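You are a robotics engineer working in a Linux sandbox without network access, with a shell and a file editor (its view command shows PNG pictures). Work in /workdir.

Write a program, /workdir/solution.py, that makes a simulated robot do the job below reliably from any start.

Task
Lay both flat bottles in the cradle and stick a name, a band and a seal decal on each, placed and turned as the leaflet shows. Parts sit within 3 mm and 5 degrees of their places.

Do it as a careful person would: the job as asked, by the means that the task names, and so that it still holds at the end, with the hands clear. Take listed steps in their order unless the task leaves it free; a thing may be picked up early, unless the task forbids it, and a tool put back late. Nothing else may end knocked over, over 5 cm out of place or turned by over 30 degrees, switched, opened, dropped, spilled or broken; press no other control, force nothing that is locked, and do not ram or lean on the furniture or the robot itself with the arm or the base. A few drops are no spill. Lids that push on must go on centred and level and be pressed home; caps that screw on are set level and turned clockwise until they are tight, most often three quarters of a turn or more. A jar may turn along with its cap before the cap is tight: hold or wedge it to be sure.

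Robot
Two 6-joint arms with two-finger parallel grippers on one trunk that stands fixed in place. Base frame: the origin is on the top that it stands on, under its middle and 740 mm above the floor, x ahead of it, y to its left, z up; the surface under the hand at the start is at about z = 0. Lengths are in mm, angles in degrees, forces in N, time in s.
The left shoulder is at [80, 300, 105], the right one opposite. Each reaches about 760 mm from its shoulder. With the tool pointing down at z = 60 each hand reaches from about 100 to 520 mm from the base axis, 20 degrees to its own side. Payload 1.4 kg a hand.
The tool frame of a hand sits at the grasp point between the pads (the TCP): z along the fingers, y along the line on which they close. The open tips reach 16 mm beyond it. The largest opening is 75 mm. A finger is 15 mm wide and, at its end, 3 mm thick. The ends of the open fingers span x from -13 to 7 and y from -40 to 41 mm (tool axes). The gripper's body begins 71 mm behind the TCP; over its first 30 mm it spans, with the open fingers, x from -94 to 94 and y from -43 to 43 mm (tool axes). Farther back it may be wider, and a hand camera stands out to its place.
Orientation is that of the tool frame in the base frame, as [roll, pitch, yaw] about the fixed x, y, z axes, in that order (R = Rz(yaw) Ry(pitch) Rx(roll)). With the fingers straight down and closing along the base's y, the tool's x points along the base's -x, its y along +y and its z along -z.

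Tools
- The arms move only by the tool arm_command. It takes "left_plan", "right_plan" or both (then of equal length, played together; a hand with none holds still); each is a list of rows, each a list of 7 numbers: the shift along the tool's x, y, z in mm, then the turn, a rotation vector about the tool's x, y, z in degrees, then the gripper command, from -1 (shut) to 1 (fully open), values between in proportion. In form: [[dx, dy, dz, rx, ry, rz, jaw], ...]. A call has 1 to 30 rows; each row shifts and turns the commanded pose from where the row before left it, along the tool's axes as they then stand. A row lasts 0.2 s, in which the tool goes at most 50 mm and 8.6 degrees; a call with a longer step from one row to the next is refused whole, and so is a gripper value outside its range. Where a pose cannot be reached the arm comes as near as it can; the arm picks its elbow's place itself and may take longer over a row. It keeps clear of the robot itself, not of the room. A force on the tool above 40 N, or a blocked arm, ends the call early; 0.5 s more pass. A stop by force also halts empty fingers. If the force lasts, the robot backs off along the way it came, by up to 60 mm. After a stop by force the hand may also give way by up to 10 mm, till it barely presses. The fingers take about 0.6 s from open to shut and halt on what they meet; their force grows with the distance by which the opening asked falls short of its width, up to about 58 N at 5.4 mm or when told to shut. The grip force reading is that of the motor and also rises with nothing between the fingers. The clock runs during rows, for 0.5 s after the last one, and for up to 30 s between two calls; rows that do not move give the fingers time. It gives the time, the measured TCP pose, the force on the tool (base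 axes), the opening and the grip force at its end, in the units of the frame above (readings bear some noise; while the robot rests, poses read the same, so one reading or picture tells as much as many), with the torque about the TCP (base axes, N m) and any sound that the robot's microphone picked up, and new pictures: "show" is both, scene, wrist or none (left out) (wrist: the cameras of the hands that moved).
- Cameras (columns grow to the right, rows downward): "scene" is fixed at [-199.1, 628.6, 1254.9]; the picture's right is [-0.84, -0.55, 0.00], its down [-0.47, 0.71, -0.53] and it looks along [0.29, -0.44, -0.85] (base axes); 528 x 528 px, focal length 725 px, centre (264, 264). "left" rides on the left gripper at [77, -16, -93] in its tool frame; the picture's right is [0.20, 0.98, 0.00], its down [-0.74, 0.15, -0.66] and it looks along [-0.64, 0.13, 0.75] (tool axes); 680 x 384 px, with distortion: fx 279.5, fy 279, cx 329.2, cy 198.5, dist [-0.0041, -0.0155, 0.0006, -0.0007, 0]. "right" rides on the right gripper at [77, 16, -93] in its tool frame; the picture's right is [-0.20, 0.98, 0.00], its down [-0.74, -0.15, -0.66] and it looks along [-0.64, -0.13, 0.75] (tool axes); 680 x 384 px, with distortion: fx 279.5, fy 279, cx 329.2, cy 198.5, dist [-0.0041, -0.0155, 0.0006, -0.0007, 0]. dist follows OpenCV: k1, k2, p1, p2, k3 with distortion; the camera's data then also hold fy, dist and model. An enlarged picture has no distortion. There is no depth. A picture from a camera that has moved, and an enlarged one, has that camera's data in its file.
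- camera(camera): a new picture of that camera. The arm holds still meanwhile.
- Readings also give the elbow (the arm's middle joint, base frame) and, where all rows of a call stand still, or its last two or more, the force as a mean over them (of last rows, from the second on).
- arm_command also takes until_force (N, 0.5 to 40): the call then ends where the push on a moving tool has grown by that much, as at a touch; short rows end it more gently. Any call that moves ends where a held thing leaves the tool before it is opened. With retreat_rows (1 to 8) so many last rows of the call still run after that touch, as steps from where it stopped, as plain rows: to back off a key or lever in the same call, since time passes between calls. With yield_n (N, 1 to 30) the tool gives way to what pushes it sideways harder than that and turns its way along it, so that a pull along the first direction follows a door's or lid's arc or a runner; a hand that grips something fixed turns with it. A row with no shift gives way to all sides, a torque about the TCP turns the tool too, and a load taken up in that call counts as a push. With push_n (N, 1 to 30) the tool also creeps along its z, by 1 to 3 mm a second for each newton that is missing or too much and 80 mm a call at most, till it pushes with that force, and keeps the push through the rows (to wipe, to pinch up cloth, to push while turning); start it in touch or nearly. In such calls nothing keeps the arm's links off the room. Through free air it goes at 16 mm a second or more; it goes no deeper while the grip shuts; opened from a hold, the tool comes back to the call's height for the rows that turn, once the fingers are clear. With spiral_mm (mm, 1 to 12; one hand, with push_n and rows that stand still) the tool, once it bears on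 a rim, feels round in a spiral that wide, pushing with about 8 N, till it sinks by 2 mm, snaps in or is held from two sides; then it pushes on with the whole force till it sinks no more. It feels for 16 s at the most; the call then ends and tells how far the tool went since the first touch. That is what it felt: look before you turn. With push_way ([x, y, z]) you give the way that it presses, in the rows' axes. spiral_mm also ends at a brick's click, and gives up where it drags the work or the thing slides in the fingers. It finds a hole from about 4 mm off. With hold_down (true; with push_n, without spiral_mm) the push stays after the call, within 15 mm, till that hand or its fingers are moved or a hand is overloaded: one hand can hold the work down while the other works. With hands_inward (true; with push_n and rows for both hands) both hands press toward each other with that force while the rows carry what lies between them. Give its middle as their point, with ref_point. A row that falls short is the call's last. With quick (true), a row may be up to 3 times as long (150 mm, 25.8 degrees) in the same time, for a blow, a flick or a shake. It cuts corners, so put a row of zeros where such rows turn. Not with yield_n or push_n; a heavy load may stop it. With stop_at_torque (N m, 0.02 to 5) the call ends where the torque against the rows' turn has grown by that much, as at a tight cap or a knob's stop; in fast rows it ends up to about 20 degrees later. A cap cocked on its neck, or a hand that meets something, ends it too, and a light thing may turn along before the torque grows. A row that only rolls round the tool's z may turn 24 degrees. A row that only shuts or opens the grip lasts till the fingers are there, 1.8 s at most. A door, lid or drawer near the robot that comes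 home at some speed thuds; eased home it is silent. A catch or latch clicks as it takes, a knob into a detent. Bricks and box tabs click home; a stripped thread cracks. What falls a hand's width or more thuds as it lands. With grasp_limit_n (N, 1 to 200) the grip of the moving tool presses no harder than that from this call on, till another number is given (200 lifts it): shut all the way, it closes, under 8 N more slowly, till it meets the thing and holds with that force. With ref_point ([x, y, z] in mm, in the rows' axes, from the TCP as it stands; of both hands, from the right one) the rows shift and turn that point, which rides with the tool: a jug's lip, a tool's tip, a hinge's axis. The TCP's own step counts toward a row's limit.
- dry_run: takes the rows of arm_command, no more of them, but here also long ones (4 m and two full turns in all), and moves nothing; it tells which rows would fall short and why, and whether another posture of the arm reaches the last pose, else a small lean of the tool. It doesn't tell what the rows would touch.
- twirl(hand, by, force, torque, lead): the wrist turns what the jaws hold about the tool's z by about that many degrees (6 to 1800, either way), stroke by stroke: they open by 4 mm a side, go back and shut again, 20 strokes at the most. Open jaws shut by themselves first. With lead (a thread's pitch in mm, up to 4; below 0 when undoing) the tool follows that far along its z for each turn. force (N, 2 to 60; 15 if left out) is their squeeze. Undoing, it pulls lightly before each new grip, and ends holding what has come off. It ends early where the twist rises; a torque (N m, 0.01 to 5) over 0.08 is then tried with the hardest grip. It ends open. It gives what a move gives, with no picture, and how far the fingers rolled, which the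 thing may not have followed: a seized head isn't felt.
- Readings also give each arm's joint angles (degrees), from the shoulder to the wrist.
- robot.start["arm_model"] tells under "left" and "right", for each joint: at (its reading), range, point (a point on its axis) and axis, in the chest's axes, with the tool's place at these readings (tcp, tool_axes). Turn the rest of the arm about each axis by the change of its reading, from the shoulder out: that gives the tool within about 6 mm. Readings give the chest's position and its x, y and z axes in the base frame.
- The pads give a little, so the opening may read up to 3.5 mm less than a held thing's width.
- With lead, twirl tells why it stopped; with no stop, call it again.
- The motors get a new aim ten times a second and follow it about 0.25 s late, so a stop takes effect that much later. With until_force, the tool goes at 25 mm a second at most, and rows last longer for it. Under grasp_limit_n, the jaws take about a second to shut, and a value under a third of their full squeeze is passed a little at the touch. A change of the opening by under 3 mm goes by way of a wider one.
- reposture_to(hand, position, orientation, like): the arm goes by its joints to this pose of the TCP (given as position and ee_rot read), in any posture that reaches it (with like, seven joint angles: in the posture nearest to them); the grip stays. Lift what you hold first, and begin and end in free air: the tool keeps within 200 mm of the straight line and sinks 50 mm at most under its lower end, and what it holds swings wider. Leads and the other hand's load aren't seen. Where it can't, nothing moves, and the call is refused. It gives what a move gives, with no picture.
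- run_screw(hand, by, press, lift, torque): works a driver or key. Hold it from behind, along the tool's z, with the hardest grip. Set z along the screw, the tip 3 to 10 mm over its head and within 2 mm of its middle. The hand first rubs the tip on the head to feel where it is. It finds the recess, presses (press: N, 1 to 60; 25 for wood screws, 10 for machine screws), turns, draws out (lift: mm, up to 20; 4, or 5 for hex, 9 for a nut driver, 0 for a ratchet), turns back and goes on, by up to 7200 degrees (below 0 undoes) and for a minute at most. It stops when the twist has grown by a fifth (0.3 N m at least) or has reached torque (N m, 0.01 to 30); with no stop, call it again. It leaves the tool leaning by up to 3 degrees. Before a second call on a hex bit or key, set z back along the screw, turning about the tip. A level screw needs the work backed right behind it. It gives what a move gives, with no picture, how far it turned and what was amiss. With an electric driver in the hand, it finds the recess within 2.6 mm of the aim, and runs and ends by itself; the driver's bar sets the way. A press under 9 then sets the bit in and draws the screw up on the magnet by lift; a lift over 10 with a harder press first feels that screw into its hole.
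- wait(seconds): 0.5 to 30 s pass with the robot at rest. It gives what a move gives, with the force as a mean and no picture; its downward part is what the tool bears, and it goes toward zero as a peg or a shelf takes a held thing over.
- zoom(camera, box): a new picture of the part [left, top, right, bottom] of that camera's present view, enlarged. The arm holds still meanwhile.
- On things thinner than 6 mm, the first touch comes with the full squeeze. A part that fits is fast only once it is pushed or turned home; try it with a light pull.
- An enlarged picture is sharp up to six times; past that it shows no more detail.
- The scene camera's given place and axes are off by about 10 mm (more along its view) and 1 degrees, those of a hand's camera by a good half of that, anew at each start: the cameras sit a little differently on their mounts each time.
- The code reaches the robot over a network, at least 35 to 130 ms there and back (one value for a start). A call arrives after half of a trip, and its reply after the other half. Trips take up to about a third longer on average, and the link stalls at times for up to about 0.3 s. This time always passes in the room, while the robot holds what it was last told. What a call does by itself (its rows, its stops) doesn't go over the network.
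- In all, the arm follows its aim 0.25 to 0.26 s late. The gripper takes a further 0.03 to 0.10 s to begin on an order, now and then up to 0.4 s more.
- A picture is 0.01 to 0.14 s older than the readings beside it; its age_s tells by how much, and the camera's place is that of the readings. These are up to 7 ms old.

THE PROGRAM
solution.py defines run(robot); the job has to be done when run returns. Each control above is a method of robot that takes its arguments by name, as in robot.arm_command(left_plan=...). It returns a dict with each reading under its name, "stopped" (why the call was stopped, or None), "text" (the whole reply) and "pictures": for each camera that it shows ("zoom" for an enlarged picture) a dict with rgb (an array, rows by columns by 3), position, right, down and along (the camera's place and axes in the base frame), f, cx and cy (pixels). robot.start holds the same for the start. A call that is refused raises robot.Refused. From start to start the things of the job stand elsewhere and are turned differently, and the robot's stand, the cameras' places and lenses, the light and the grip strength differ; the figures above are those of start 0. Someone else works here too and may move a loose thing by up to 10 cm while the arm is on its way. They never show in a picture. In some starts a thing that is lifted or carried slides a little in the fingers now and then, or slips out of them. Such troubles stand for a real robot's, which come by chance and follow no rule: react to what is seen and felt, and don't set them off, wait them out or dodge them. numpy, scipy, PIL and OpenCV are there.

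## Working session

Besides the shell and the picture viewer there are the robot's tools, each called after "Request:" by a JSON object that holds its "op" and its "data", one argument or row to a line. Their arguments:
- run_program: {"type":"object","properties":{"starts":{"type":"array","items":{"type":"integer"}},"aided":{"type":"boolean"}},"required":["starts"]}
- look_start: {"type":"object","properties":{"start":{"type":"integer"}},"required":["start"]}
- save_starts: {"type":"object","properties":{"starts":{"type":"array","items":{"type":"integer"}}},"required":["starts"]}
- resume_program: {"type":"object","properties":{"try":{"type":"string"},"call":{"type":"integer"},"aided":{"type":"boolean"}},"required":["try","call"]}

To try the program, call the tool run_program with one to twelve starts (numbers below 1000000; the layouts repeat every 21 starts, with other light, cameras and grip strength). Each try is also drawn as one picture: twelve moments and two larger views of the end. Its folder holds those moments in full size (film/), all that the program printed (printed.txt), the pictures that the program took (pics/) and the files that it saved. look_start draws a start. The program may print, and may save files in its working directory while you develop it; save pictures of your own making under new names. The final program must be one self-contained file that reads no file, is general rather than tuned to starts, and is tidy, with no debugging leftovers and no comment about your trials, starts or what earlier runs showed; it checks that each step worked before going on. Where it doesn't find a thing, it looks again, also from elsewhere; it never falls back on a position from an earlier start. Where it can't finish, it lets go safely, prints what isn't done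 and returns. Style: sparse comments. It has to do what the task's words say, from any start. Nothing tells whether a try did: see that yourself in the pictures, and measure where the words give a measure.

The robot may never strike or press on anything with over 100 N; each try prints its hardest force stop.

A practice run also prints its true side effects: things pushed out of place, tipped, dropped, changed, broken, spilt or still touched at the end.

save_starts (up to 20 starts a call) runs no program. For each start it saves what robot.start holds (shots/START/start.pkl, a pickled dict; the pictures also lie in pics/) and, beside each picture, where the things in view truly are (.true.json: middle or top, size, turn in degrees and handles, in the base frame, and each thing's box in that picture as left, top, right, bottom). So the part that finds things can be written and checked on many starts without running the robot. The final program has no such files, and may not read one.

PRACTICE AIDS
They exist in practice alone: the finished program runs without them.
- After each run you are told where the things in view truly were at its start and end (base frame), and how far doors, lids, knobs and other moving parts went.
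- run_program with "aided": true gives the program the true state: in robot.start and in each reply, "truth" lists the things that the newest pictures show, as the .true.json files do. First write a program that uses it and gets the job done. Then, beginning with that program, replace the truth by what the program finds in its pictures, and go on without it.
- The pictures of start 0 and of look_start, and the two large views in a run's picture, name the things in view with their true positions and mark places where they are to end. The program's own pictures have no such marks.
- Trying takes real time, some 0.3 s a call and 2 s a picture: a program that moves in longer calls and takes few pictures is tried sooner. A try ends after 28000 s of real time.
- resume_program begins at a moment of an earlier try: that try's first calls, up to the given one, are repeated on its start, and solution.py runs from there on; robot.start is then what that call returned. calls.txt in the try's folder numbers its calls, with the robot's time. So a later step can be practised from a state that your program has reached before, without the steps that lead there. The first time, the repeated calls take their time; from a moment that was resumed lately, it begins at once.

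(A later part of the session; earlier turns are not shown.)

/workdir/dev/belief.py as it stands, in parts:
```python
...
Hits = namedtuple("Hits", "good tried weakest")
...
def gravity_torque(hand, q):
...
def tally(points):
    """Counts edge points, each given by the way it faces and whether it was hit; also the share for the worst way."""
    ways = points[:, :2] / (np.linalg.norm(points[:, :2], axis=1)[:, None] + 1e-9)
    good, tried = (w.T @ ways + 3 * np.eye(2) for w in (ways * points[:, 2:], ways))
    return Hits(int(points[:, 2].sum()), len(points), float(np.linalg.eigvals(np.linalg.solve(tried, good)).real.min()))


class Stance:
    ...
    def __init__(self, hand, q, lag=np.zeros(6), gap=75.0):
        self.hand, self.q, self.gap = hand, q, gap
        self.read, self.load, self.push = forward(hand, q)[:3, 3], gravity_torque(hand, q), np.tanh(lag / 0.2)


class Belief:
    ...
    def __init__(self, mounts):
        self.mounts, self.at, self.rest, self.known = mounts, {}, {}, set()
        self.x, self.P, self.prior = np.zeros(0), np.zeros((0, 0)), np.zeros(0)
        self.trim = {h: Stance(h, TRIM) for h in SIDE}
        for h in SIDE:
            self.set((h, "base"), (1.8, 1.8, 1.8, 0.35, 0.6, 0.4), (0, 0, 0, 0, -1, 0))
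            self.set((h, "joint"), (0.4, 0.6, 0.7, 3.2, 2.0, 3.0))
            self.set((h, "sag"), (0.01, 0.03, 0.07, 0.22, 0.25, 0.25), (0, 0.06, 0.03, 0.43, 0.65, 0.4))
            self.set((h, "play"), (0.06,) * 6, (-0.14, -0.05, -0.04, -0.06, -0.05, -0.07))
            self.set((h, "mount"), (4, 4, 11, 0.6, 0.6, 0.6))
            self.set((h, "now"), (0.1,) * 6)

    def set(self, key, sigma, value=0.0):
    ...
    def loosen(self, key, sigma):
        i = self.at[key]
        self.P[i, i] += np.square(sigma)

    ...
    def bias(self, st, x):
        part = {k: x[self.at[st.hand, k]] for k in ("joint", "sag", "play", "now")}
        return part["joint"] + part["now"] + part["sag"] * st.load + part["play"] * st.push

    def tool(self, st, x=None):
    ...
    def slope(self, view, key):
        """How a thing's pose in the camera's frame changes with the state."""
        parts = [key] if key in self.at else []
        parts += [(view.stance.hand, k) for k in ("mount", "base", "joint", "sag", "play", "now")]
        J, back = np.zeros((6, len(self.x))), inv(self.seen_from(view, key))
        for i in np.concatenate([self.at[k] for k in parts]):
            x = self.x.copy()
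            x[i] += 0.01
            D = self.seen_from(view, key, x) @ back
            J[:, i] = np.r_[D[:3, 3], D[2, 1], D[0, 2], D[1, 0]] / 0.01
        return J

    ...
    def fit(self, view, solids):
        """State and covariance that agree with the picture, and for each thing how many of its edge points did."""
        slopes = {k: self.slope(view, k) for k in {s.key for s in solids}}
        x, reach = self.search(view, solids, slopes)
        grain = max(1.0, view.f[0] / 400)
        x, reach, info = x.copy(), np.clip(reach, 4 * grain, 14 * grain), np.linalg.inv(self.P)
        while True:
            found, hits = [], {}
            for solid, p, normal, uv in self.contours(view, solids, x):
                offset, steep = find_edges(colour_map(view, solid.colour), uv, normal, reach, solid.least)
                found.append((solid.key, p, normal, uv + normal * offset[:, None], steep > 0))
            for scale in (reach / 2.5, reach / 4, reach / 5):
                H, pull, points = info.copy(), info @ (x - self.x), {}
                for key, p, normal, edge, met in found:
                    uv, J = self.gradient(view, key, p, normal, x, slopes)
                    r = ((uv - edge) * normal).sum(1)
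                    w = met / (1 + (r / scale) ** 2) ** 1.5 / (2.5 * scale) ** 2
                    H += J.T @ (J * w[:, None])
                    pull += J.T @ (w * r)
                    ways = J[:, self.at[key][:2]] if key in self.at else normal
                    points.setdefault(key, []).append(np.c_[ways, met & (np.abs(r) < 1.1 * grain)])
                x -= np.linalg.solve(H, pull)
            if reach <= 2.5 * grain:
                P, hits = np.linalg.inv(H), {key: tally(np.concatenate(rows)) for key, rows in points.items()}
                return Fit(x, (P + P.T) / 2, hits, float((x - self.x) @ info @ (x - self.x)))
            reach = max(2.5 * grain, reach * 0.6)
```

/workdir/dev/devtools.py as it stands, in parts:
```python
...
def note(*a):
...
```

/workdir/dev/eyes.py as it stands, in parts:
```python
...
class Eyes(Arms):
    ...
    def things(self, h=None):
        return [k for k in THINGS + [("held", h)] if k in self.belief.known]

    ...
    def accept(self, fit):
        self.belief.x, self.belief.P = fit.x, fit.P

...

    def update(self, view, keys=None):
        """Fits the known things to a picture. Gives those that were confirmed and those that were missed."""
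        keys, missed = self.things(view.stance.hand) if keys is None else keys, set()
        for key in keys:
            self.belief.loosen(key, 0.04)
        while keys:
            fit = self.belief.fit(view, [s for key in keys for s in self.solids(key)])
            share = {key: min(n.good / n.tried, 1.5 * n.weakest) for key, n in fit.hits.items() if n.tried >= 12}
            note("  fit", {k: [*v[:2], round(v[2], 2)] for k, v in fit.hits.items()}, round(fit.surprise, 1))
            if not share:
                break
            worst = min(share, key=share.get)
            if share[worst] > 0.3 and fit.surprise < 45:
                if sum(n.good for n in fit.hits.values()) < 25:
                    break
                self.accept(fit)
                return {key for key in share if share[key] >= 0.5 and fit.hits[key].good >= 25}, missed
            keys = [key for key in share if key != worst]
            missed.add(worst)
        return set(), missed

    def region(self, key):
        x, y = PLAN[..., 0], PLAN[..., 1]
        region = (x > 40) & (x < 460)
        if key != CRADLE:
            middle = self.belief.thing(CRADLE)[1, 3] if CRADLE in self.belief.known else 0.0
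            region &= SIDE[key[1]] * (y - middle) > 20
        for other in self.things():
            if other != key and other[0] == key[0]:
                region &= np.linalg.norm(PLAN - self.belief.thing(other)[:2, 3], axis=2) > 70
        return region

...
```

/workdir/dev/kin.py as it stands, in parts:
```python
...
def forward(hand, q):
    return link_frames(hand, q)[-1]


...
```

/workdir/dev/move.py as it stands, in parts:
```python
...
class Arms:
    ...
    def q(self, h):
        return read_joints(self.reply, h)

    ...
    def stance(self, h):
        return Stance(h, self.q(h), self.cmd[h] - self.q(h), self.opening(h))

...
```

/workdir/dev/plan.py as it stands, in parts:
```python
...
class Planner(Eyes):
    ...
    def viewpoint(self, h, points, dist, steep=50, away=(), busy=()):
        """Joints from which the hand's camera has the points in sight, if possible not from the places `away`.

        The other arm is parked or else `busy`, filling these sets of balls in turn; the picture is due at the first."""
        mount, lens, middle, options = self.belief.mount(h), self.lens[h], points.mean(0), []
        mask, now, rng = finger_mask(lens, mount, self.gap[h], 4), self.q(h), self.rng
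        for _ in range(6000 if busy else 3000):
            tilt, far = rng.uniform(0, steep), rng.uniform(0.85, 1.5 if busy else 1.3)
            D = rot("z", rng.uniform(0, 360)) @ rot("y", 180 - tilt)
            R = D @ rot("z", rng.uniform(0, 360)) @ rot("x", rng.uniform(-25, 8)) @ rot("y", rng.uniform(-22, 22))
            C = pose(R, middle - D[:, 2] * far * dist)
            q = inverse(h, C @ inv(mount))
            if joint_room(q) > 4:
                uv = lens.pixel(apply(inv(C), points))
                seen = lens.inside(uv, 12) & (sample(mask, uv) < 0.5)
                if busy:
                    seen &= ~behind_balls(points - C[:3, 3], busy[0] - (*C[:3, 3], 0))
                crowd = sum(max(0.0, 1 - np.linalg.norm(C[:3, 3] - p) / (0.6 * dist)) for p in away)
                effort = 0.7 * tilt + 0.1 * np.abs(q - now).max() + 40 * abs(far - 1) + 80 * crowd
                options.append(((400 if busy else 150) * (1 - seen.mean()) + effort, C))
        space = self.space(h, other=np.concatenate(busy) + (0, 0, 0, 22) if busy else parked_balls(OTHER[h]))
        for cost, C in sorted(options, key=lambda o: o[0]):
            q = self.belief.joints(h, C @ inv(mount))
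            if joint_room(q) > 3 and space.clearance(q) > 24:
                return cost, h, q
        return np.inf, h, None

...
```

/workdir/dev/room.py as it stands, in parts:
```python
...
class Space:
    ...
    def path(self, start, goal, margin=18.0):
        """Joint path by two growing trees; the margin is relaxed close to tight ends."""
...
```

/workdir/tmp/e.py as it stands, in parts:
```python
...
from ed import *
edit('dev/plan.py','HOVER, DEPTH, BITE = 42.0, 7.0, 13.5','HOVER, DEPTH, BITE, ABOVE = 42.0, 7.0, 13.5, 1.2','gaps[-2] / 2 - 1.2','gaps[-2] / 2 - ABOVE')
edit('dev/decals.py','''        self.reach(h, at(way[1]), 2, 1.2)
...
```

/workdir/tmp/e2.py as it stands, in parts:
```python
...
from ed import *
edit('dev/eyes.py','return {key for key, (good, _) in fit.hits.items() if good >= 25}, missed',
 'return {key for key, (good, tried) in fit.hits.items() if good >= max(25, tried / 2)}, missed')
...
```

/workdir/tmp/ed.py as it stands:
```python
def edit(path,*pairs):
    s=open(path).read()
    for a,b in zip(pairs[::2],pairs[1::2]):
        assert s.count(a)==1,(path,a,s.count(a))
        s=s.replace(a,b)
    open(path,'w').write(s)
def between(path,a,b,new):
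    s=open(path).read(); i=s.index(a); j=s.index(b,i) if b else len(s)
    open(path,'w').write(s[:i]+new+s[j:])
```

```bash
cd /workdir; cp -r dev dev_bak6; cat tmp/ed.py; python - <<'F'
import sys; sys.path.insert(0,'tmp')
from ed import *
edit('dev/belief.py',
'''    """Counts edge points, each given by the way it faces and whether it was hit; also the share for the worst way."""
    ways = points[:, :2] / (np.linalg.norm(points[:, :2], axis=1)[:, None] + 1e-9)
    good, tried = (w.T @ ways + 3 * np.eye(2) for w in (ways * points[:, 2:], ways))
    return Hits(int(points[:, 2].sum()), len(points), float(np.linalg.eigvals(np.linalg.solve(tried, good)).real.min()))
''','''    """Counts edge points, each given by the way it faces and by its miss; also the share of near ones for the worst way."""
    ways, miss = points[:, :2] / (np.linalg.norm(points[:, :2], axis=1)[:, None] + 1e-9), points[:, 2:]
    near, tried = (w.T @ ways + 3 * np.eye(2) for w in (ways * (miss < 2), ways))
    return Hits(int((miss < 1.1).sum()), len(points), float(np.linalg.eigvals(np.linalg.solve(tried, near)).real.min()))
''',
'np.c_[ways, met & (np.abs(r) < 1.1 * grain)]','np.c_[ways, np.where(met, np.abs(r) / grain, 9)]',
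'''        self.read, self.load, self.push = forward(hand, q)[:3, 3], gravity_torque(hand, q), np.tanh(lag / 0.2)
''','''        self.read, self.load, self.push = forward(hand, q)[:3, 3], gravity_torque(hand, q), np.tanh(lag / 0.2)
        self.side = (np.tanh(self.load / (1, 0.4, 1, 0.1, 0.1, 1)) - (0, 1, 1, 1, 0, 0)) * (0, 1, 0, 1, 1, 0)
''',
'''            self.set((h, "mount"), (4, 4, 11''','''            self.set((h, "backlash"), (0.01, 0.22, 0.01, 0.12, 0.12, 0.01), (0, 0.15, 0, 0.08, 0.08, 0))
            self.set((h, "mount"), (4, 4, 11''',
'''for k in ("joint", "sag", "play", "now")}
        return part["joint"] + part["now"] + part["sag"] * st.load + part["play"] * st.push
''','''for k in ("joint", "sag", "play", "backlash", "now")}
        return part["joint"] + part["now"] + part["sag"] * st.load + part["play"] * st.push + part["backlash"] * st.side
''',
'("mount", "base", "joint", "sag", "play", "now")]','("mount", "base", "joint", "sag", "play", "backlash", "now")]')
between('dev/eyes.py','    def update(self','    def region(','''    def agree(self, view, keys):
        """Fits things to a picture; where they agree poorly, tries whether the arm is farther off than usual."""
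        solids, loose = [s for key in keys for s in self.solids(key)], copy.deepcopy(self.belief)
        fit = self.belief.fit(view, solids)
        good, tried = np.sum([n[:2] for n in fit.hits.values()] + [(0, 0)], 0)
        if tried >= 60 and (good < 0.55 * tried or fit.surprise > 25):
            loose.loosen((view.stance.hand, "now"), 0.6)
            other = loose.fit(view, solids)
            note("  loose", good, tried, round(fit.surprise, 1), sum(n.good for n in other.hits.values()), round(other.surprise, 1))
            if sum(n.good for n in other.hits.values()) > max(0.55 * tried, good * (1.2 if fit.surprise < 25 else 0.95)):
                return other
        return fit

    def update(self, view, keys=None):
        """Fits the known things to a picture. Gives those that were confirmed and those that were missed."""
        keys, missed = self.things(view.stance.hand) if keys is None else keys, set()
        for key in keys:
            self.belief.loosen(key, 0.04)
        while keys:
            fit = self.agree(view, keys)
            share = {key: min(n.good / n.tried, 1.5 * n.weakest) for key, n in fit.hits.items() if n.tried >= 12}
            note("  fit", {k: [*v[:2], round(v[2], 2)] for k, v in fit.hits.items()}, round(fit.surprise, 1))
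            if not share:
                break
            worst = min(share, key=share.get)
            if share[worst] > 0.3 and fit.surprise < 45:
                if sum(n.good for n in fit.hits.values()) < 25:
                    break
                self.accept(fit)
                return {key for key in share if share[key] >= 0.5 and fit.hits[key].good >= 25}, missed
            keys = [key for key in share if key != worst]
            missed.add(worst)
        return set(), missed

''')
edit('dev/plan.py','''                effort = 0.7 * tilt + 0.1 * np.abs(q - now).max() + 40 * abs(far - 1) + 80 * crowd
''','''                folded = max(abs(q[4] - 90) - 50, 0) + max(q[2] - 140, 0) + max(-q[1] - 30, 0)
                effort = 0.7 * tilt + 0.1 * np.abs(q - now).max() + 40 * abs(far - 1) + 80 * crowd + folded
''')
F
cat dev/feeders.py
```

```text
def edit(path,*pairs):
    s=open(path).read()
    for a,b in zip(pairs[::2],pairs[1::2]):
        assert s.count(a)==1,(path,a,s.count(a))
        s=s.replace(a,b)
    open(path,'w').write(s)
def between(path,a,b,new):
    s=open(path).read(); i=s.index(a); j=s.index(b,i) if b else len(s)
    open(path,'w').write(s[:i]+new+s[j:])


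# ---------------------------------------------------------------- the feeders

Hold = namedtuple("Hold", "hand end tilt")
Push = namedtuple("Push", "hand spot")
HOLDS = [Hold(h, end, tilt) for tilt in (55, 65, 45) for h in SIDE for end in (1, -1)]
FEEDER_FOOT = np.array([(x, y, 0) for x in np.linspace(-25, 39, 5) for y in np.linspace(-65, 65, 9)])
FEEDER_BRIM = np.array([(-62, y, 0) for y in (-45, -20, 5, 30, 55)] + [(-41, -66, 0), (-41, 66, 0)])
POSTS = np.array([(0, 0, 0, 45), (60, 300, 0, 55), (60, -300, 0, 55)])
# spots on a feeder's plain walls, their x pointing into it
WALL_SPOTS = [flat_pose(39.5, y, 180, 22) for y in (-47, 47)] + [
    flat_pose(x, 65 * end, -90 * end, 22) for x in (-13, 7, 27) for end in (1, -1)]
MOST_LAG = np.array([6, 6, 6, 22, 22, 14])


def hold_pose(feeder, hold, out=0.0, back=0.0):
    """The fingers reach round one end of a feeder's body, under the plate that juts out over it."""
    depth, tilt = 34 - 0.3 * hold.tilt, math.radians(hold.tilt)
    height = min(40, 65 - (depth + 1) * math.tan(tilt) - 7 / math.cos(tilt))
    R = rot("z", -90 * hold.end) @ rot("y", 90 + hold.tilt) @ rot("z", 180)
    return feeder @ pose(R, (7, hold.end * (65 - depth + out), height) - R @ (TIP + (0, 0, back)))


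def astray(T, home):
    """How far a thing is from its home, as a share of what still counts as in its place."""
    return max(np.divide(apart(T, home), (50, 30)))


def stages(start, goal):
    n = int(max(np.divide(apart(start, goal), (15, 8)))) + 1
    return [between(start, goal, k / n) for k in range(n + 1)]


def pushed(start, spot, mm):
    """Places through which a feeder goes as a fingertip pushes square on its wall at a spot."""
    places, way = [start], spot[:3, 0]
    turn = np.cross(spot[:3, 3] - (7, 0, 0), way)[2] / (63 + 23 * abs(way[1])) ** 2
    for _ in range(int(mm / 8)):
        places.append(places[-1] @ flat_pose(*8 * way[:2], math.degrees(8 * turn)))
    return places


class Mover(Loader):
    """Slides a feeder to where its decals are in reach, and back again."""

    def __init__(self, robot):
        super().__init__(robot)
        self.homes, self.failed = {}, []

    def floor_gap(self, key, T):
        """How far a feeder at T keeps from all else on the table."""
        thing = self.belief.thing
        plots = [(thing(CRADLE), (-96, -112), (92, 112)), (thing(CRADLE), (135, -73), (165, 73))]
        plots += [(thing(CRADLE), (x - 13, -136), (x + 13, 136)) for x in (-60, 60)]
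        plots += [(flat_pose(60, 300 * s, 0), (-40, -102), (40, 102)) for s in (1, -1)]
        plots.append((flat_pose(345, 0, 0), (0, -420), (300, 420)) if self.leaflet is None
                     else (self.leaflet, (-10, -218), (300, 218)))
        sizes = {"feeder": ((-62, -66), (41, 66)), "bottle": ((-87, -29), (87, 29))}
        plots += [(thing(other), *sizes[other[0]]) for other in self.things() if other not in (key, CRADLE)]
        gaps = [ball_gaps(np.c_[apply(T, FEEDER_BRIM), FEEDER_BRIM[:, 2]], POSTS).min()]
        for frame, low, high in plots:
            p = apply(inv(frame) @ T, FEEDER_FOOT)[:, :2]
            gaps.append(np.linalg.norm(np.maximum(np.maximum(low - p, p - high), 0), axis=1).min())
        return min(gaps)

    def free_way(self, key, places):
        need = np.clip(self.floor_gap(key, places[0]) - 3, 0.5, 6)
        return all(self.floor_gap(key, T) > need for T in places[:0:-1])

    def choose_hold(self, key, places, limit, holds=HOLDS):
        """The least awkward hold in which a hand can take a feeder through the places, and its cost."""
        best = (limit, None)
        for hold in holds:
            steps = [(hold_pose(T, hold, *off), 75) for T in places for off in ((0, 0), (10, 40))]
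            strain = self.strain(hold.hand, steps, key) if best[0] > 0 and self.failed.count((key, hold)) < 2 else None
            if strain is not None and strain < best[0]:
                best = strain, hold
        return best

    def lead(self, h, T, tries):
        """Drives a loaded arm to a true pose by leading it the more the farther it stays behind."""
        for _ in range(tries):
            q, miss = self.q(h), tip_error(self.tool(h), T)
            note("   lead", miss.round(1), (self.cmd[h] - q).round(1), self.reply[h + "_ft_force"])
            if np.linalg.norm(miss[:3]) < 4 and abs(miss[5]) < 3:
                break
            lag = np.clip(self.cmd[h] - q + np.clip(self.belief.joints(h, T) - q, -5, 5), -MOST_LAG, MOST_LAG)
            if not self.follow(h, [self.cmd[h], np.clip(q + lag, LIMITS[:, 0] + 1, LIMITS[:, 1] - 1)], 6):
                raise Trouble("the feeder doesn't slide")

    def close_in(self, h, key, gap, poses):
        """Goes through tool poses given in a feeder's frame, with a look before each."""
        self.park(OTHER[h])
        self.grip(h, gap)
        self.travel_to(h, self.belief.thing(key) @ poses[0])
        if not self.expect(h, key):
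            raise Trouble("the feeder can't be made out")
        self.reach(h, self.belief.thing(key) @ poses[0], 4, 1.5, 3)
        for k in range(1, len(poses)):
            feeder = self.belief.thing(key)
            try:
                self.expect(h, key)
                if self.reach(h, self.belief.thing(key) @ poses[k], 4, 1.5, 3) > 5:
                    raise Trouble("the hand doesn't get to the feeder")
            except Trouble:
                self.glide(h, [feeder @ T for T in poses[k - 1::-1]], 5)
                raise
        self.homes.setdefault(key, self.belief.thing(key))

    def relax(self, h, key, grip):
        """Takes the load off the hand, and takes the feeder to have come along with it."""
        self.ease(h)
        T = self.tool(h) @ inv(grip)
        self.belief.set(key, (5, 5, 5), (*T[:2, 3], yaw_of(T)))
        note("  conveyed", self.belief.x[self.belief.at[key]], truth(self, "feeder"))

    def drag(self, key, hold, goal):
        """The arm bends under the load, so the hand is led on a little beyond each place."""
        h, poses = hold.hand, [hold_pose(np.eye(4), hold, *off) for off in ((10, 40), (10, 0), (0, 0))]
        self.close_in(h, key, 75, poses)
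        start, grip = self.belief.thing(key), poses[2]
        try:
            self.grip(h, 0, grasp_limit_n=200)
            if not 60 < self.opening(h) < 71:
                raise Trouble("the feeder wasn't grasped")
            grip = inv(start) @ self.tool(h)
            way = [T @ grip for T in stages(start, goal)]
            run = (way[-1] - way[0])[:3, 3]
            for T in way[1:]:
                self.lead(h, shifted(T, *run * 4 / max(np.linalg.norm(run), 10) + (0, 0, 3)), 5 if T is way[-1] else 2)
        finally:
            self.relax(h, key, grip)
            self.grip(h, 75)
            self.glide(h, [self.tool(h) @ inv(poses[2]) @ T for T in poses[1::-1]], 5)

    def nudge(self, key, push, mm, poses):
        """Pushes square on the wall, ever harder until the feeder slides."""
        h, spot, newtons, gone = push.hand, WALL_SPOTS[push.spot], 2.5, 0.0
        self.close_in(h, key, 0, poses[:2])
        places, flex = pushed(self.belief.thing(key), spot, mm), 2 + 7 * self.failed.count((key, push))
        tips = np.array([apply(T @ poses[2], TIP)[:2] for T in places])
        run = tips[-1] - tips[0]
        try:
            for n in range(22):
                tip = apply(self.tool(h), TIP)[:2]
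                k = int(np.argmin(np.linalg.norm(tips - tip, axis=1)))
                before, gone = gone, (tip - tips[0]) @ run / np.linalg.norm(run)
                note("   push", n, round(gone), k, (tip - tips[k]).round(), newtons, self.reply[h + "_ft_force"], tip_error(self.tool(h), places[k] @ poses[2])[2:].round(1))
                if gone > np.linalg.norm(run) + flex - 3 or np.linalg.norm(tip - tips[k]) > 18 + flex:
                    break
                newtons = min(newtons + 1.5 * (gone - before < 3), 21)
                force = newtons * (places[k] @ spot)[:3, 0]
                q = self.belief.joints(h, shifted(places[k] @ poses[2], *tip - tips[k]))
                if not self.follow(h, [self.cmd[h], bearing(h, q, force)], 6):
                    raise Trouble("the feeder doesn't slide")
        finally:
            self.relax(h, key, poses[2])
            self.glide(h, [self.tool(h) @ inv(poses[2]) @ T for T in poses[1::-1]], 5)

    def slide(self, step, key, how, *arguments):
        """Drags or pushes a feeder, finds it anew, and notes the ways that don't move it."""
        before = self.belief.thing(key)
        try:
            step(key, how, *arguments)
        except Trouble as trouble:
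            note("TROUBLE", trouble)
            self.free_hands()
        view = self.look_at(self.extent(key), 240, steep=40)
        self.belief.forget(key)
        self.scan(view, [key])
        self.locate(key)
        note("slid", how, np.array(apart(before, self.belief.thing(key))), self.belief.x[self.belief.at[key]], truth(self, "feeder"))
        if sum(apart(before, self.belief.thing(key))) < 7:
            self.failed.append((key, how))

    def choose_touch(self, key, spot, places):
        """A hand, and its poses in the feeder's frame on the way to pushing at a spot."""
        options = []
        for h, lean, roll, tilt in itertools.product(SIDE, (0, 20, -20), (0, 90, -90, 45, -45), (14, 22)):
            R = rot("x", lean) @ rot("y", 180 - tilt) @ rot("z", 180 + roll)
            poses = [spot @ pose(R, off - R @ TIP) for off in ((-26, 0, 62), (-12, 0, 0), (-4, 0, 0))]
            strains = [self.supposing(key, T, self.strain, h, [(T @ P, 0) for P in poses[:2]]) for T in places]
            if None not in strains and max(strains) < 14:
                options.append((max(strains) + 0.2 * abs(lean), len(options), h, poses))
        return min(options)[2:] if options else None

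    def choose_push(self, key, reach):
        """How to push a feeder that stands too near an arm's foot toward where that arm can get hold of it."""
        start, hold, goals = self.belief.thing(key), Hold(key[1], SIDE[key[1]], 60), []
        for x, y, yaw in itertools.product(range(-45, 46, 15), range(-60, 61, 15), range(-48, 13, 12)):
            T = flat_pose(start[0, 3] + x, start[1, 3] + y, yaw * hold.end)
            if self.floor_gap(key, T) > 6 and self.choose_hold(key, [T], 7, [hold])[1]:
                goals.append((*T[:2, 3], yaw_of(T)))
        spots = [n for n, spot in enumerate(WALL_SPOTS) if self.choose_touch(key, spot, [start])
                 and sum(self.failed.count((key, Push(h, n))) for h in SIDE) < 3]

        def rest(plan):
            T = plan[-1][0][-1]
            return np.linalg.norm((np.array(goals) - (*T[:2, 3], yaw_of(T))) * (1, 1, 1.5), axis=1).min()

        def cost(plan):
            tight = sum(max(15 - self.floor_gap(key, places[-1]), 0) for places, *_ in plan)
            return max(rest(plan), 8) + sum(2 + len(places) / 2 for places, *_ in plan) + tight / 3

        def longer(plan):
            T = plan[-1][0][-1] if plan else start
            ways = [(pushed(T, WALL_SPOTS[n], mm + 8), n, mm) for n in spots for mm in (8, 16, 24, 32)]
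            return [plan + [(places[:-1], n, mm)] for places, n, mm in ways if self.free_way(key, places)]

        plans, beam = [], [[]]
        for _ in range(3 if goals else 0):
            beam = sorted((more for plan in beam for more in longer(plan)), key=cost)[:10]
            plans += [plan for plan in beam if rest(plan) < reach]
        for (places, n, mm), *_ in sorted(plans, key=cost):
            touch = self.choose_touch(key, WALL_SPOTS[n], places[-1:] + [start])
            if touch:
                note("nudge", touch[0], WALL_SPOTS[n][:2, 3], mm, places[-1][:2, 3], yaw_of(places[-1]))
                return Push(touch[0], n), mm, touch[1]
        return None

    def effort(self, lays, limit):
        """What it costs to take the decals from their feeder to the bottle; infinite beyond the limit."""
        total = sum(ways[0][0] for ways in lays.values())
        for decal, ways in lays.items():
            cost, pinch = self.choose_pinch(decal, ways, limit - total + ways[0][0])
            if pinch is None:
                return np.inf
            total += cost - ways[0][0]
        return total

    def better_place(self, key, lays, limit, strain):
        start, goals, best = self.belief.thing(key), [], (limit, None, None)
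        for x, y, yaw in itertools.product(range(210, 345, 20), range(-75, 76, 25), range(-36, 37, 12)):
            goal = flat_pose(x, start[1, 3] + y, yaw)
            goals.append((np.dot(apart(start, goal), (0.08, 0.12)), goal))
        for price, goal in sorted(goals, key=lambda g: g[0]):
            places = stages(start, goal)
            if self.floor_gap(key, goal) > 12:
                cost = price + self.supposing(key, goal, self.effort, lays, best[0] - price)
                if cost < best[0] and self.free_way(key, places):
                    hold = self.choose_hold(key, [start, between(start, goal, 0.5), goal], strain)[1]
                    misses = [shifted(goal, x, y) for x in (-10, 10) for y in (-10, 10)]
                    cost += 0.6 * self.choose_hold(key, misses, 50)[0] if hold else np.inf
                    if cost < best[0]:
                        best = cost, hold, goal
        note("better place", best[0], best[1], best[2] is not None and (best[2][:2, 3], yaw_of(best[2])))
        return best[1:]

    def present(self, side):
        """Slides a feeder to a better place if its decals are out of reach or hard to get at."""
        key = ("feeder", side)
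        lays = {decal: self.ways_to_lay(decal) for decal, (feeder, _) in self.slots.items() if feeder == side}
        if not all(lays.values()):
            raise Trouble("no hand can reach the bottle")
        self.locate(key)
        for _ in range(10):
            effort = self.effort(lays, 300)
            strain, hold = self.choose_hold(key, [self.belief.thing(key)], 70)
            note("effort", side, effort, strain, self.belief.x[self.belief.at[key]])
            push = strain > 15 and effort > 170 and self.choose_push(key, effort / 12)
            if push:
                self.slide(self.nudge, key, *push)
                continue
            if hold:
                hold, goal = self.better_place(key, lays, min(effort - 30 - 4 * strain, 250), strain + 12)
            if hold is None:
                return
            self.slide(self.drag, key, hold, goal)

    def put_back(self, key):
        """Slides a feeder back to where it stood, or as near to that as a hand can hold it. Tells if it is near."""
        home = self.homes[key]
        goals = [shifted(home @ flat_pose(0, 0, turn), x, y) for x in range(-30, 31, 6) for y in range(-30, 31, 10)
                 for turn in range(-20, 21, 5)]
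        goals.sort(key=lambda T: astray(T, home) + 0.01 * sum(apart(T, home)))
        self.locate(key)
        for left in range(5, -1, -1):
            start = self.belief.thing(key)
            note("astray", key, astray(start, home))
            if astray(start, home) < 0.3 or not left:
                break
            least = self.choose_hold(key, [start], 50)[0]
            for limit, goal in itertools.product((4, 16) if astray(start, home) > 0.7 else (4,), goals):
                if astray(goal, home) < min(astray(start, home) - 0.15, 0.7):
                    hold = self.choose_hold(key, [start, between(start, goal, 0.5), goal], least + limit)[1]
                    if hold and self.free_way(key, stages(start, goal)):
                        self.slide(self.drag, key, hold, goal)
                        break
            else:
                break
        return astray(start, home) < 0.9
```

```bash
cd /workdir; cat dev/prints.py dev/bottles.py; cat tmp/picks.py
```

```text
# ---------------------------------------------------------------- finding a decal by its gold print

FINE = 3.0  # cells to the mm


def cells(a, b):
    x, y = np.meshgrid(np.arange(-round(a * FINE), round(a * FINE) + 1), np.arange(-round(b * FINE), round(b * FINE) + 1))
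    return np.dstack([x, y, 0 * x]) / FINE


def within(kind, p, margin):
    a, b = DECALS[kind].length / 2, DECALS[kind].width / 2
    x, y = np.abs(p[..., 0]), np.abs(p[..., 1])
    return (x * b + y * a - a * b) / math.hypot(a, b) < margin if kind == "seal" else np.maximum(x - a, y - b) < margin


def relief(img):
    return cv2.GaussianBlur(img, (0, 0), 0.35 * FINE) - cv2.GaussianBlur(img, (0, 0), 1.8 * FINE)


def gold_at(view, T, p):
    """The gold in a picture at points of a frame, and which of them are in sight."""
    uv = view.pixel(apply(T, p))
    return sample(colour_map(view, "gold"), uv), view.inside(uv) & (sample(view.mask, uv) < 0.5)


class Print:
    """A decal's look, taken from a picture in which its pose T is known."""

    def __init__(self, kind, view, T):
        self.kind, self.p = kind, cells(DECALS[kind].length / 2 + 3, DECALS[kind].width / 2 + 3)
        gold, seen = gold_at(view, T, self.p)
        inside = within(kind, self.p, 0.2)
        self.look = relief(gold * inside)
        self.quality = float(self.look[within(kind, self.p, -1)].std() * seen[inside].all())
        keep("print", 128 + 4 * self.look)

    def find(self, view, T, reach=9.0, held=False):
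        """How well the print is seen near the pose T, its (x, y, turn) there, and the height of a held one's fold.

        Of a held decal the far third lies flat, the middle third rises to the fold, and the flap doesn't count."""
        d = DECALS[self.kind]
        used = within(self.kind, self.p, 2) & (self.p[..., 0] > (1.5 - d.flap / 2 if held else -99))
        rise = np.clip(0.5 - self.p[..., :1] / d.flap, 0, 1.2) * (0, 0, held)
        field = cells(self.p[-1, -1, 0] + reach, self.p[-1, -1, 1] + reach)
        look, best = (self.look * used).astype(np.float32), (0.0, np.zeros(4))
        for turn in np.arange(-1.6 * reach, 1.7 * reach, 2.4):
            gold, seen = gold_at(view, T @ flat_pose(0, 0, turn), field)
            img = relief(gold) * seen
            power = cv2.matchTemplate(img * img, used.astype(np.float32), cv2.TM_CCORR) + 0.5 * used.sum()
            score = cv2.matchTemplate(img, look, cv2.TM_CCORR) / np.sqrt(power * (look ** 2).sum())
            j, i = np.unravel_index(np.argmax(score), score.shape)
            if score[j, i] > best[0]:
                shift = rot("z", turn)[:2, :2] @ (np.array([i, j]) / FINE - reach)
                best = float(score[j, i]), np.r_[shift, turn, 1.0]

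        def misfit(v):
            gold, seen = gold_at(view, T @ flat_pose(*v[:3]), self.p + rise * v[3])
            img = (relief(gold) * seen)[used]
            return np.r_[img / (np.linalg.norm(img) + 1e-6) - look[used] / np.linalg.norm(look), 0.04 * (v[3] - 1)]

        if best[0] < 0.25:
            return best[0], np.zeros(3), 0.0
        v = best[1]
        for _ in range(8):
            J = np.array([(misfit(v + e) - misfit(v - e)) / 0.3 for e in 0.15 * np.eye(4)]).T
            v = v - np.clip(1.5 * np.linalg.lstsq(J, misfit(v), rcond=None)[0], -1, 1)
            v[3] = max(v[3], -0.3)
        keep("match", np.vstack([128 + 4 * relief(gold_at(view, T @ flat_pose(*v[:3]), self.p + rise * v[3])[0]), 128 + 4 * look]))
        return float(1 - (misfit(v)[:-1] ** 2).sum() / 2), v[:3], float(v[3])


# ---------------------------------------------------------------- the bottles

BOTTLE_BALLS = np.array([(x, y, 17, 19) for x in range(-72, 60, 22) for y in (-13, 13)] + [(75, 0, 17, 16)], float)


class Loader(Scout):
    """Lays the bottles in the cradle."""

    def seat_error(self, side):
        D = inv(self.seat(side)) @ self.belief.thing(("bottle", side))
        return np.r_[D[:3, 3], yaw_of(D)]

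    def seated(self, side, slack=1.0):
        self.locate(("bottle", side))
        note("seat error", side, self.seat_error(side))
        return (np.abs(self.seat_error(side)) < np.array([2, 2, 1, 2]) * slack).all()

    def load(self, side, slack=0.9):
        """Brings a bottle to its seat; one that only lies too far forward in its bed is pushed home."""
        key, failed = ("bottle", side), []
        for attempt in range(7):
            try:
                if self.seated(side, slack + attempt / 15):
                    return True
                grasp, source = self.choose_grasp(key, self.seat(side), failed), self.belief.thing(key)
                bedded = (np.abs(self.seat_error(side) - (7, 0, 0, 0)) < (10, 3, 1, 3)).all()
                try:
                    self.take_bottle(key, grasp)
                    if not bedded:
                        self.carry(grasp.hand, lambda: self.seat(side), self.check_hold)
                    self.set_down(key, grasp.hand, self.seat(side))
                except Trouble as trouble:
                    note("TROUBLE", trouble)
                    failed.append(grasp)
                    if grasp.hand in self.holding and self.opening(grasp.hand) > 50:
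                        self.carry(grasp.hand, lambda: source, lambda h: None)
                        self.set_down(key, grasp.hand, source)
                    raise
            except Trouble as trouble:
                note("TROUBLE", trouble)
                self.free_hands()
        raise Trouble("it won't lie in the cradle")

    def take_bottle(self, key, grasp):
        h, held = grasp.hand, ("held", grasp.hand)

        def goal(z=0.0):
            return shifted(self.grasp_pose(self.belief.thing(key), grasp), z=z)

        self.park(OTHER[h])
        self.grip(h, 75)
        self.travel_to(h, goal(HOVER))
        for height in (HOVER, HOVER, 0):
            self.reach(h, goal(height), 6, 1.5, 3)
            if not self.confirm(self.shoot(h), key):
                raise Trouble("the bottle isn't where it was")
        if self.reach(h, goal(), 4, 1.5, 4) > 4:
            raise Trouble("the hand doesn't get down to the bottle")
        self.grip(h, 0, grasp_limit_n=200)
        if not 52 < self.opening(h) < 61:
            raise Trouble("the bottle wasn't grasped")
        seen, aimed = inv(self.tool(h)) @ self.belief.thing(key), inv(self.grasp_pose(np.eye(4), grasp))
        x, _, z = (inv(aimed) @ seen)[:3, 3]
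        self.belief.rest[held] = aimed @ pose(None, (x, 0, z))
        self.belief.set(held, (1.5, 0.4, 1.5, 0.6, 1.5, 0.6))
        self.belief.rest[key] = 0.0
        self.belief.forget(key)
        self.holding[h] = key, placed(self.belief.thing(held), BOTTLE_BALLS)

    def check_hold(self, h):
        """Looks where the bottle sits in the fingers, and where the hand is."""
        view, held = self.shoot(h), ("held", h)
        for slide in (0.5, 4, 10):
            if self.opening(h) < 50:
                break
            self.belief.loosen(held, (slide, 0.05, slide, 0.05, slide, 0.05))
            if held in self.update(view)[0]:
                note("held", self.belief.x[self.belief.at[held]])
                self.holding[h][1][:] = placed(self.belief.thing(held), BOTTLE_BALLS)
                return
        raise Trouble("the bottle isn't held as it should be")

    def carry(self, h, place, check):
        """Lifts the held bottle and brings it to just above a place."""
        def goal(x, z):
            return place() @ pose(None, (x, 0, z)) @ inv(self.belief.thing(("held", h)))

        if not self.glide(h, [shifted(self.tool(h), z=HOVER)], 8):
            raise Trouble("the bottle couldn't be lifted")
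        check(h)
        self.travel_to(h, goal(3, HOVER))
        for x, z, tol in ((3, HOVER - 10, 2), (3, 22, 0.9), (1, 3, 0.9)):
            check(h)
            self.reach(h, goal(x, z), 4, tol, 5)
        check(h)

    def set_down(self, key, h, place):
        """Lowers the held bottle, draws it back against the stop at its heel, and lets go."""
        B, held = self.belief, ("held", h)
        self.reach(h, place @ inv(B.thing(held)), 2, 0.8, 5)
        self.glide(h, [place @ pose(None, (-1.5, 0, 0)) @ inv(B.thing(held))], 1)
        T = self.tool(h) @ B.thing(held)
        self.grip(h, 75)
        del self.holding[h]
        B.forget(held)
        B.set(key, (1.5, 1.5, 1), (T[0, 3], T[1, 3], yaw_of(T)))
        B.rest[key] = float(place[2, 3])
        self.glide(h, [shifted(self.tool(h), z=HOVER)], 8)

    def free_hands(self):
        """Rises from wherever a step has failed; only a decal is kept hold of."""
        for h in SIDE:
            if h in self.holding and self.holding[h][0][0] == "bottle":
                self.grip(h, 75)
                del self.holding[h]
                self.belief.forget(("held", h))
            for _ in range(6):
                if self.space(h).clearance(self.q(h)) > 15:
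                    break
                try:
                    self.glide(h, [shifted(self.tool(h), z=12)], 6)
                except Trouble:
                    break
class Picker(Labeller):
    def spy(self,tag,decal,h):
        if tag not in ('behind','under','ready','shut','peeled'): return
        P=self.on_feeder(decal); F=fold_frame(P,decal[0]); v=self.close_up(h,P,decal[0],12)
        t=min(truth(self,decal[0]) or [(0,(0,0,0),0,0)],key=lambda x:np.linalg.norm(np.array(x[1])-P[:3,3]))
        if tag=='behind': self.c0=np.array(t[1],float)
        f=self.prints[decal].find(v,inv(self.belief.camera(v))@P,held=tag!='behind',reach=9) if tag!='peeled' else (0,np.zeros(3),0)
        keep(tag,v.rgb)
        self.rec.append((tag,*(P[:3,:3].T@(t[1]-self.c0)).round(1),t[3],*apply(inv(F)@self.tool(h),TIP).round(1),round(f[0],2),*f[1].round(1),round(f[2],1)))
def run(robot):
    global DEPTH,ABOVE
    J=Picker(Counter(robot)); J.survey(); rng=np.random.default_rng(int(robot.start['pictures']['left']['rgb'].sum()))
    for side in SIDE: J.learn(side)
    for decal in itertools.product(DECALS,SIDE):
        DEPTH,ABOVE,want=rng.choice(DEPTHS),rng.choice(ABOVES),int(rng.choice(PITCHES)); kind=decal[0]; opts=[]
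        try:
            J.find_on_feeder(decal); place=J.on_feeder(decal)
            for h,flip,skew in itertools.product(SIDE,(0,1),(0,15,-15)):
                p=Pinch(h,flip,skew,want,want); gap=pinch_depth(kind,want,skew)[0]; way=scoop_path(kind,want,skew)[1]
                tips=[(t,gap) for t in (way[0]+22*ray(want),way[0],way[-1])]+[(way[-1]+(10,45),0)]
                s=J.strain(h,[(pinch_pose(fold_frame(place,kind),p,want,*t,g),g) for t,g in tips],decal)
                if s is not None: opts.append((s+0.35*abs(skew)+3*(h!=decal[1]),p))
            if not opts or min(opts)[0]>25: continue
            p=min(opts)[1]; J.rec=[]
            try: stand=J.peel(decal,p)
            finally: print(repr((kind,tuple(p[:4]),float(DEPTH),float(ABOVE),J.rec)).replace('np.float64',''),file=open('picks.txt','a'))
            del J.slots[decal]; J.give_up(decal,p,stand,place)
        except Trouble as t: print(decal,t); J.holding.clear(); J.free_hands()
DEPTHS,ABOVES,PITCHES=(7,9),(1.2,3.5),(40,50)
```

```bash
cd /workdir; cat tmp/q13.py; python tmp/q13.py 115 | cut -c1-220
```

```text
import glob,sys,math,numpy as np
L={'name':60,'band':44,'seal':38}; rows=[]
for f in sorted(sum([glob.glob('runs/%s*/picks.txt'%r) for r in sys.argv[1:]],[])):
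    for l in open(f):
        kind,p,D,A,rec=eval(l.replace('np.int64',''))
        if not rec: continue
        R={r[0]:r[1:] for r in rec}; pit=math.radians(p[3]); u=np.array([math.cos(pit),-math.sin(pit)])
        s=' '.join('%s %3.0f %2.0f %2d [%.2f %4.1f %4.1f]'%(t[0],R[t][0],R[t][2],R[t][3],R[t][7],R[t][8],R[t][11]) for t in ('under','ready','shut') if t in R)
        b=None
        if 'peeled' in R:
            r=R['peeled']; c=np.array([r[0]+L[kind]/2-L[kind]/3,r[2]]); b=L[kind]/2-(c-(r[4],r[6]))@u
            s+=' bite %.1f tilt %d y %.1f'%(b,r[3],r[1]-r[5])
        sh=R.get('shut'); d=sh and sh[4]*math.sin(pit)+sh[6]*math.cos(pit)
        rows.append((kind,p[3],D,A,f[14:16].strip('/'),p[0][0],p[2],s,'d %.1f'%d if sh else ''))
for r in sorted(rows): print(*r)
band 40 7.0 1.2 1 r 0 u   0  0  0 [0.63  0.9 -0.2] r   1  2  4 [0.58  3.6  1.4] s   5  5  5 [0.52  4.6  1.3] bite 6.8 tilt 59 y -0.3 d 3.5
band 40 7.0 1.2 4 r 0 u   0  0  0 [0.67  2.5 -0.2] r   0  2  1 [0.67  1.8 -0.3] s   1  5  1 [0.70  2.3 -0.1] bite 9.1 tilt 41 y -0.1 d 1.2
band 40 7.0 3.5 12 l 15 u   0  0  0 [0.56  1.6 -0.0] r   1  4  0 [0.66  0.5  0.1] s   4  7 13 [0.51  3.2  3.1] bite 7.8 tilt 41 y -0.3 d 4.4
band 40 7.0 3.5 13 r 0 u   0  0  0 [0.65  1.5 -0.1] r   1  4  0 [0.79  0.8 -0.0] s   3  6  6 [0.68  2.0  1.4] bite 6.9 tilt 40 y 0.0 d 1.9
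band 40 7.0 3.5 14 l 0 u   0  0  0 [0.19  0.0  0.0] r   1  4  0 [0.38 -0.5 -0.0] s   4  7 15 [0.14  0.0  0.0] bite 7.2 tilt 40 y -1.2 d 4.1
band 40 9.0 1.2 0 l 0 u   0  0  0 [0.62  1.6 -0.1] r   0  2  0 [0.66  1.6 -0.0] s   2  6  4 [0.67  2.3  0.7] bite 8.6 tilt 40 y -1.2 d 1.9
band 40 9.0 1.2 1 r 0 u   0  0  0 [0.64  0.9 -0.1] r   0  2 13 [0.50  3.5 -0.0] s   3  6  4 [0.68  3.7  0.6] bite 9.3 tilt 40 y -0.8 d 2.3
band 40 9.0 1.2 12 r 15 u   0  0  0 [0.75  0.7  0.2] r   1  3  0 [0.80  2.5 -0.1] s   4  5  1 [0.80  4.7 -0.3] bite 8.6 tilt 40 y 0.0 d 1.8
band 40 9.0 3.5 10 r 0 u   0  0  0 [0.62 -0.2  0.2] r   1  4  0 [0.72  0.7  0.1] s   4  7 12 [0.62  2.6  3.0] bite 9.3 tilt 40 y 0.9 d 3.8
band 50 7.0 1.2 14 r 0 u   0  0  0 [0.72  0.2 -0.1] r   1  4  0 [0.71  0.9 -0.2] s   3  6  2 [0.75  1.5  0.4] bite 8.6 tilt 50 y 1.0 d 1.1
band 50 7.0 1.2 19 r 15 u   0  0  0 [0.65  3.3 -0.3] r   1  4  0 [0.71  1.3 -0.1] s   4  7  5 [0.71  2.4  1.0] bite 8.9 tilt 51 y 0.0 d 1.9
band 50 9.0 1.2 6 l 0 u   4 -1  0 [0.25  0.0  0.0] r  13  0  2 [0.22  0.0  0.0] s  13  0  2 [0.19  0.0  0.0] bite -23.0 tilt 2 y 0.5 d 1.1
band 50 9.0 3.5 5 l 0 u   0  0  0 [0.65  0.8 -0.2] r   4  6 14 [0.37  6.9  0.9] s   6  7  9 [0.79  4.5  2.1] bite 9.8 tilt 50 y -0.1 d 4.4
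name 40 7.0 1.2 1 r 15 u   0  0  0 [0.85  1.0 -0.1] r   0  4  0 [0.80  3.7 -0.3] s   4  7  2 [0.89  4.9  0.2] bite 5.6 tilt 42 y -2.6 d 2.6
name 40 7.0 1.2 19 l 0 u   0  0  0 [0.81  1.2 -0.0] r   1  5  0 [0.85  1.6 -0.1] s   2  7  1 [0.80  1.8  0.1] bite 7.8 tilt 42 y -0.2 d 2.0
name 40 7.0 3.5 0 r 0 u   0  0  0 [0.80  2.7 -0.1] r   4  5 10 [0.26  5.3  0.3] s   8  8  8 [0.58  5.7  0.3] bite 6.1 tilt 42 y 0.0 d 5.7
name 40 9.0 1.2 12 r 0 u   0  0  0 [0.84 -0.9  0.5] r   1  4  0 [0.88  0.4  0.1] s   3  7  4 [0.88  1.9  1.4] bite 9.5 tilt 41 y -0.2 d 1.9
name 40 9.0 1.2 14 l 0 u   0  0  0 [0.85 -0.5  0.0] r   1  5  0 [0.86 -1.8  0.3] s   2  7  2 [0.83 -1.6  0.7] bite 11.1 tilt 42 y 1.0 d -0.2
name 40 9.0 3.5 5 l 15 u   0  0  0 [0.80 -0.1  0.2] r   2  6  0 [0.65  0.2 -0.1] s   5  8  8 [0.76  2.4  3.1] bite 8.7 tilt 42 y 0.1 d 3.7
name 50 7.0 1.2 1 l 0 u   0  0  0 [0.84  0.8 -0.1] r   1  6  0 [0.78  0.7 -0.3] s   4  9  1 [0.79  3.6 -0.3] bite 7.9 tilt 52 y -1.3 d 2.0
name 50 7.0 1.2 4 r 0 u   0  0  0 [0.85  0.4  0.1] r   1  6  0 [0.82  0.8 -0.1] s   4  8  2 [0.82  1.6  0.3] bite 8.4 tilt 52 y 0.5 d 1.4
name 50 7.0 3.5 12 l 0 u   0  0  0 [0.86  0.8  0.0] r   5  7 12 [0.22  0.0  0.0] s   8  9  5 [0.84  4.9  1.8] bite 6.1 tilt 51 y 0.3 d 4.5
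name 50 7.0 3.5 13 r 0 u   0  0  0 [0.89  1.0  0.0] r   3  7  0 [0.91  2.1 -0.3] s   4  9  3 [0.88  1.6  0.9] bite 6.7 tilt 52 y -1.3 d 1.8
name 50 9.0 1.2 13 r 15 u   0  0  0 [0.81  2.9 -0.3] r   7  4  7 [0.33 -5.7  0.4] s  11  8  2 [0.89  9.4  0.2] bite 7.2 tilt 51 y -1.8 d 6.5
name 50 9.0 3.5 10 r 0 u   0  0  0 [0.62  0.4  0.2] r   3  8  0 [0.78  1.3 -0.2] s   4  8  0 [0.81  2.0 -0.2] bite 8.4 tilt 51 y 0.2 d 1.4
name 50 9.0 3.5 6 l 0 u   0  0  0 [0.84  0.3 -0.1] r   3  8  4 [0.83  1.6  1.3] s   4  9  4 [0.89  0.8  1.3] bite 10.8 tilt 51 y 0.2 d 1.8
seal 40 7.0 1.2 12 l 0 u   0  0  0 [0.62  2.5 -0.0] r   0  1  0 [0.72  3.0 -0.1] s   1  4 11 [0.47  5.0 -0.3] bite 7.0 tilt 40 y -0.4 d 0.1
seal 40 7.0 3.5 14 l 0 u   0  0  0 [0.61  1.2 -0.1] r   0  3  0 [0.77  1.5 -0.2] s   2  5  5 [0.62  1.7  0.8] bite 7.8 tilt 40 y -2.4 d 1.5
seal 40 7.0 3.5 5 l 0 u   0  0  0 [0.62  0.2 -0.1] r   1  3  0 [0.78  0.6 -0.2] s   4  5  7 [0.71  2.9  2.4] bite 6.1 tilt 41 y 0.1 d 2.9
seal 40 9.0 3.5 0 r 0 u   0  0  0 [0.59  0.8  0.0] r   1  3 10 [0.78  1.4  2.6] s   6  5  0 [0.64  6.8 -0.3] bite 7.5 tilt 41 y -0.1 d 3.1
seal 40 9.0 3.5 6 l 0 u   0  0  0 [0.52  0.6  0.3] r   0  4  0 [0.73 -1.0  0.4] s   2  7 17 [0.45  1.4  3.9] bite 12.3 tilt 41 y 0.1 d 3.6
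seal 50 7.0 1.2 13 l 0 u   0  0  0 [0.68  1.8 -0.3] r   0  2  0 [0.67  1.7 -0.1] s   1  6  2 [0.72  1.6  0.2] bite 6.0 tilt 50 y -1.4 d 1.0
seal 50 7.0 1.2 19 l 0 u   0  0  0 [0.64  1.1 -0.1] r   0  2  0 [0.70  0.9 -0.1] s   4  5  1 [0.73  3.3 -0.0] bite 6.3 tilt 51 y 0.1 d 2.0
seal 50 7.0 3.5 1 l 0 u   0  0  0 [0.29  1.2 -0.2] r   0  4  0 [0.42 -1.2  1.5] s   4  9 39 [0.36  3.0  0.8] bite 7.7 tilt 50 y -0.1 d 8.9
seal 50 7.0 3.5 12 r 0 u   0  0  0 [0.77  0.5 -0.1] r   1  5 17 [0.68  0.5  3.9] s   3  8 20 [0.73  1.5  4.4] bite 11.4 tilt 50 y 0.3 d 4.4
seal 50 7.0 3.5 13 r 0 u   0  0  0 [0.64  0.3 -0.0] r   1  5  0 [0.79  0.3 -0.1] s   5  6  9 [0.52  3.2 -0.1] bite 6.4 tilt 50 y -1.0 d 3.6
seal 50 7.0 3.5 2 r -15 u   0  0  0 [0.78  0.0 -0.1] r   1  4  0 [0.82  0.1 -0.2] s   4  6  5 [0.86  1.6  0.9] bite 7.5 tilt 51 y -1.0 d 1.8
seal 50 7.0 3.5 4 l 15 u   0  0  0 [0.53  0.1 -0.3] r   2  5  0 [0.71 -0.2  0.2] s   6  8 19 [0.57  3.1  4.7] bite 7.0 tilt 51 y 0.8 d 5.2
seal 50 9.0 3.5 1 r 0 u   0  0  0 [0.60  1.1 -0.0] r   4  5 16 [0.41  5.0  1.1] s   5  7 14 [0.67  3.5  2.8] bite 8.9 tilt 50 y 0.8 d 4.1
seal 50 9.0 3.5 4 r 0 u   0  0  0 [0.56  0.5 -0.1] r   5  5 17 [0.52  8.3  0.3] s   7  7  7 [0.65  7.5  1.8] bite 8.5 tilt 50 y -2.6 d 4.8
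```

```bash
cd /workdir; grep band runs/115_start6/picks.txt | cut -c1-700; grep -n "band" runs/115_start6/log.txt | cut -c1-200 | tail -8; ls runs/115_start6/ov | grep -v match | tr '\n' ' ' | cut -c1-1500
```

```text
('band', ('left', 1, 0, 50), 9.0, 1.2, [('behind', (0.0), (0.0), (0.0), 0, (-8.3), (-0.5), (-2.5), 0.25, (0.0), (0.0), (0.0), 0.0), ('under', (4.1), (0.2), (-1.0), 0, (-3.6), (0.4), (-2.5), 0.25, (0.0), (0.0), (0.0), 0.0), ('ready', (13.3), (0.7), (0.0), 2, (2.1), (-1.1), (8.2), 0.22, (0.0), (0.0), (0.0), 0.0), ('ready', (13.3), (0.7), (0.0), 2, (-2.1), (0.4), (4.9), 0.22, (0.0), (0.0), (0.0), 0.0), ('shut', (13.3), (0.7), (0.0), 2, (-2.8), (0.9), (5.1), 0.19, (0.0), (0.0), (0.0), 0.0), ('peeled', (13.3), (0.7), (0.0), 2, (1.7), (0.2), (42.9), 0, (0.0), (0.0), (0.0), 0)])
44:35 print ('band', 'left') 11.0
49:38 print ('band', 'left') 6.2
54:41 print ('band', 'right') 0.0
59:44 print ('band', 'right') 0.0
64:49 print ('band', 'right') 6.6
91:92 measure l ('band', 'left') 0.95 [-0.05 -0.27  0.04] 1.0 true None [('band decal', [272.0, 319.0, 75.0], -16.0, 0), ('band decal', [211.0, -155.0, 75.0], 5.0, 0)]
108:116 measure l ('band', 'left') 0.2 [0. 0. 0.] 0.0 true None [('band decal', [286.0, 316.0, 75.0], -16.0, 2), ('band decal', [211.0, -155.0, 75.0], 5.0, 0)]
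111:125 measure l ('band', 'right') 0.92 [-0.19  0.33 -0.11] 1.0 true None [('band decal', [286.0, 316.0, 75.0], -16.0, 2), ('band decal', [211.0, -155.0, 75.0], 5.0, 0)]
014.jpg 023.jpg 025.jpg 027.jpg 030.jpg 032.jpg 034.jpg 035.jpg 035print.jpg 037.jpg 038.jpg 038print.jpg 040.jpg 041.jpg 041print.jpg 043.jpg 044.jpg 044print.jpg 048.jpg 049.jpg 049print.jpg 051.jpg 058.jpg 060.jpg 062.jpg 063behind.jpg 066under.jpg 070ready.jpg 074ready.jpg 077shut.jpg 079peeled.jpg 088.jpg 091.jpg 096.jpg 098.jpg 100.jpg 101behind.jpg 105under.jpg 107ready.jpg 110ready.jpg 113shut.jpg 115peeled.jpg 124.jpg 127.jpg 131.jpg 136.jpg 140.jpg 145.jpg 146behind.jpg 149under.jpg 152ready.jpg 155shut.jpg 157peeled.jpg 166.jpg 
```

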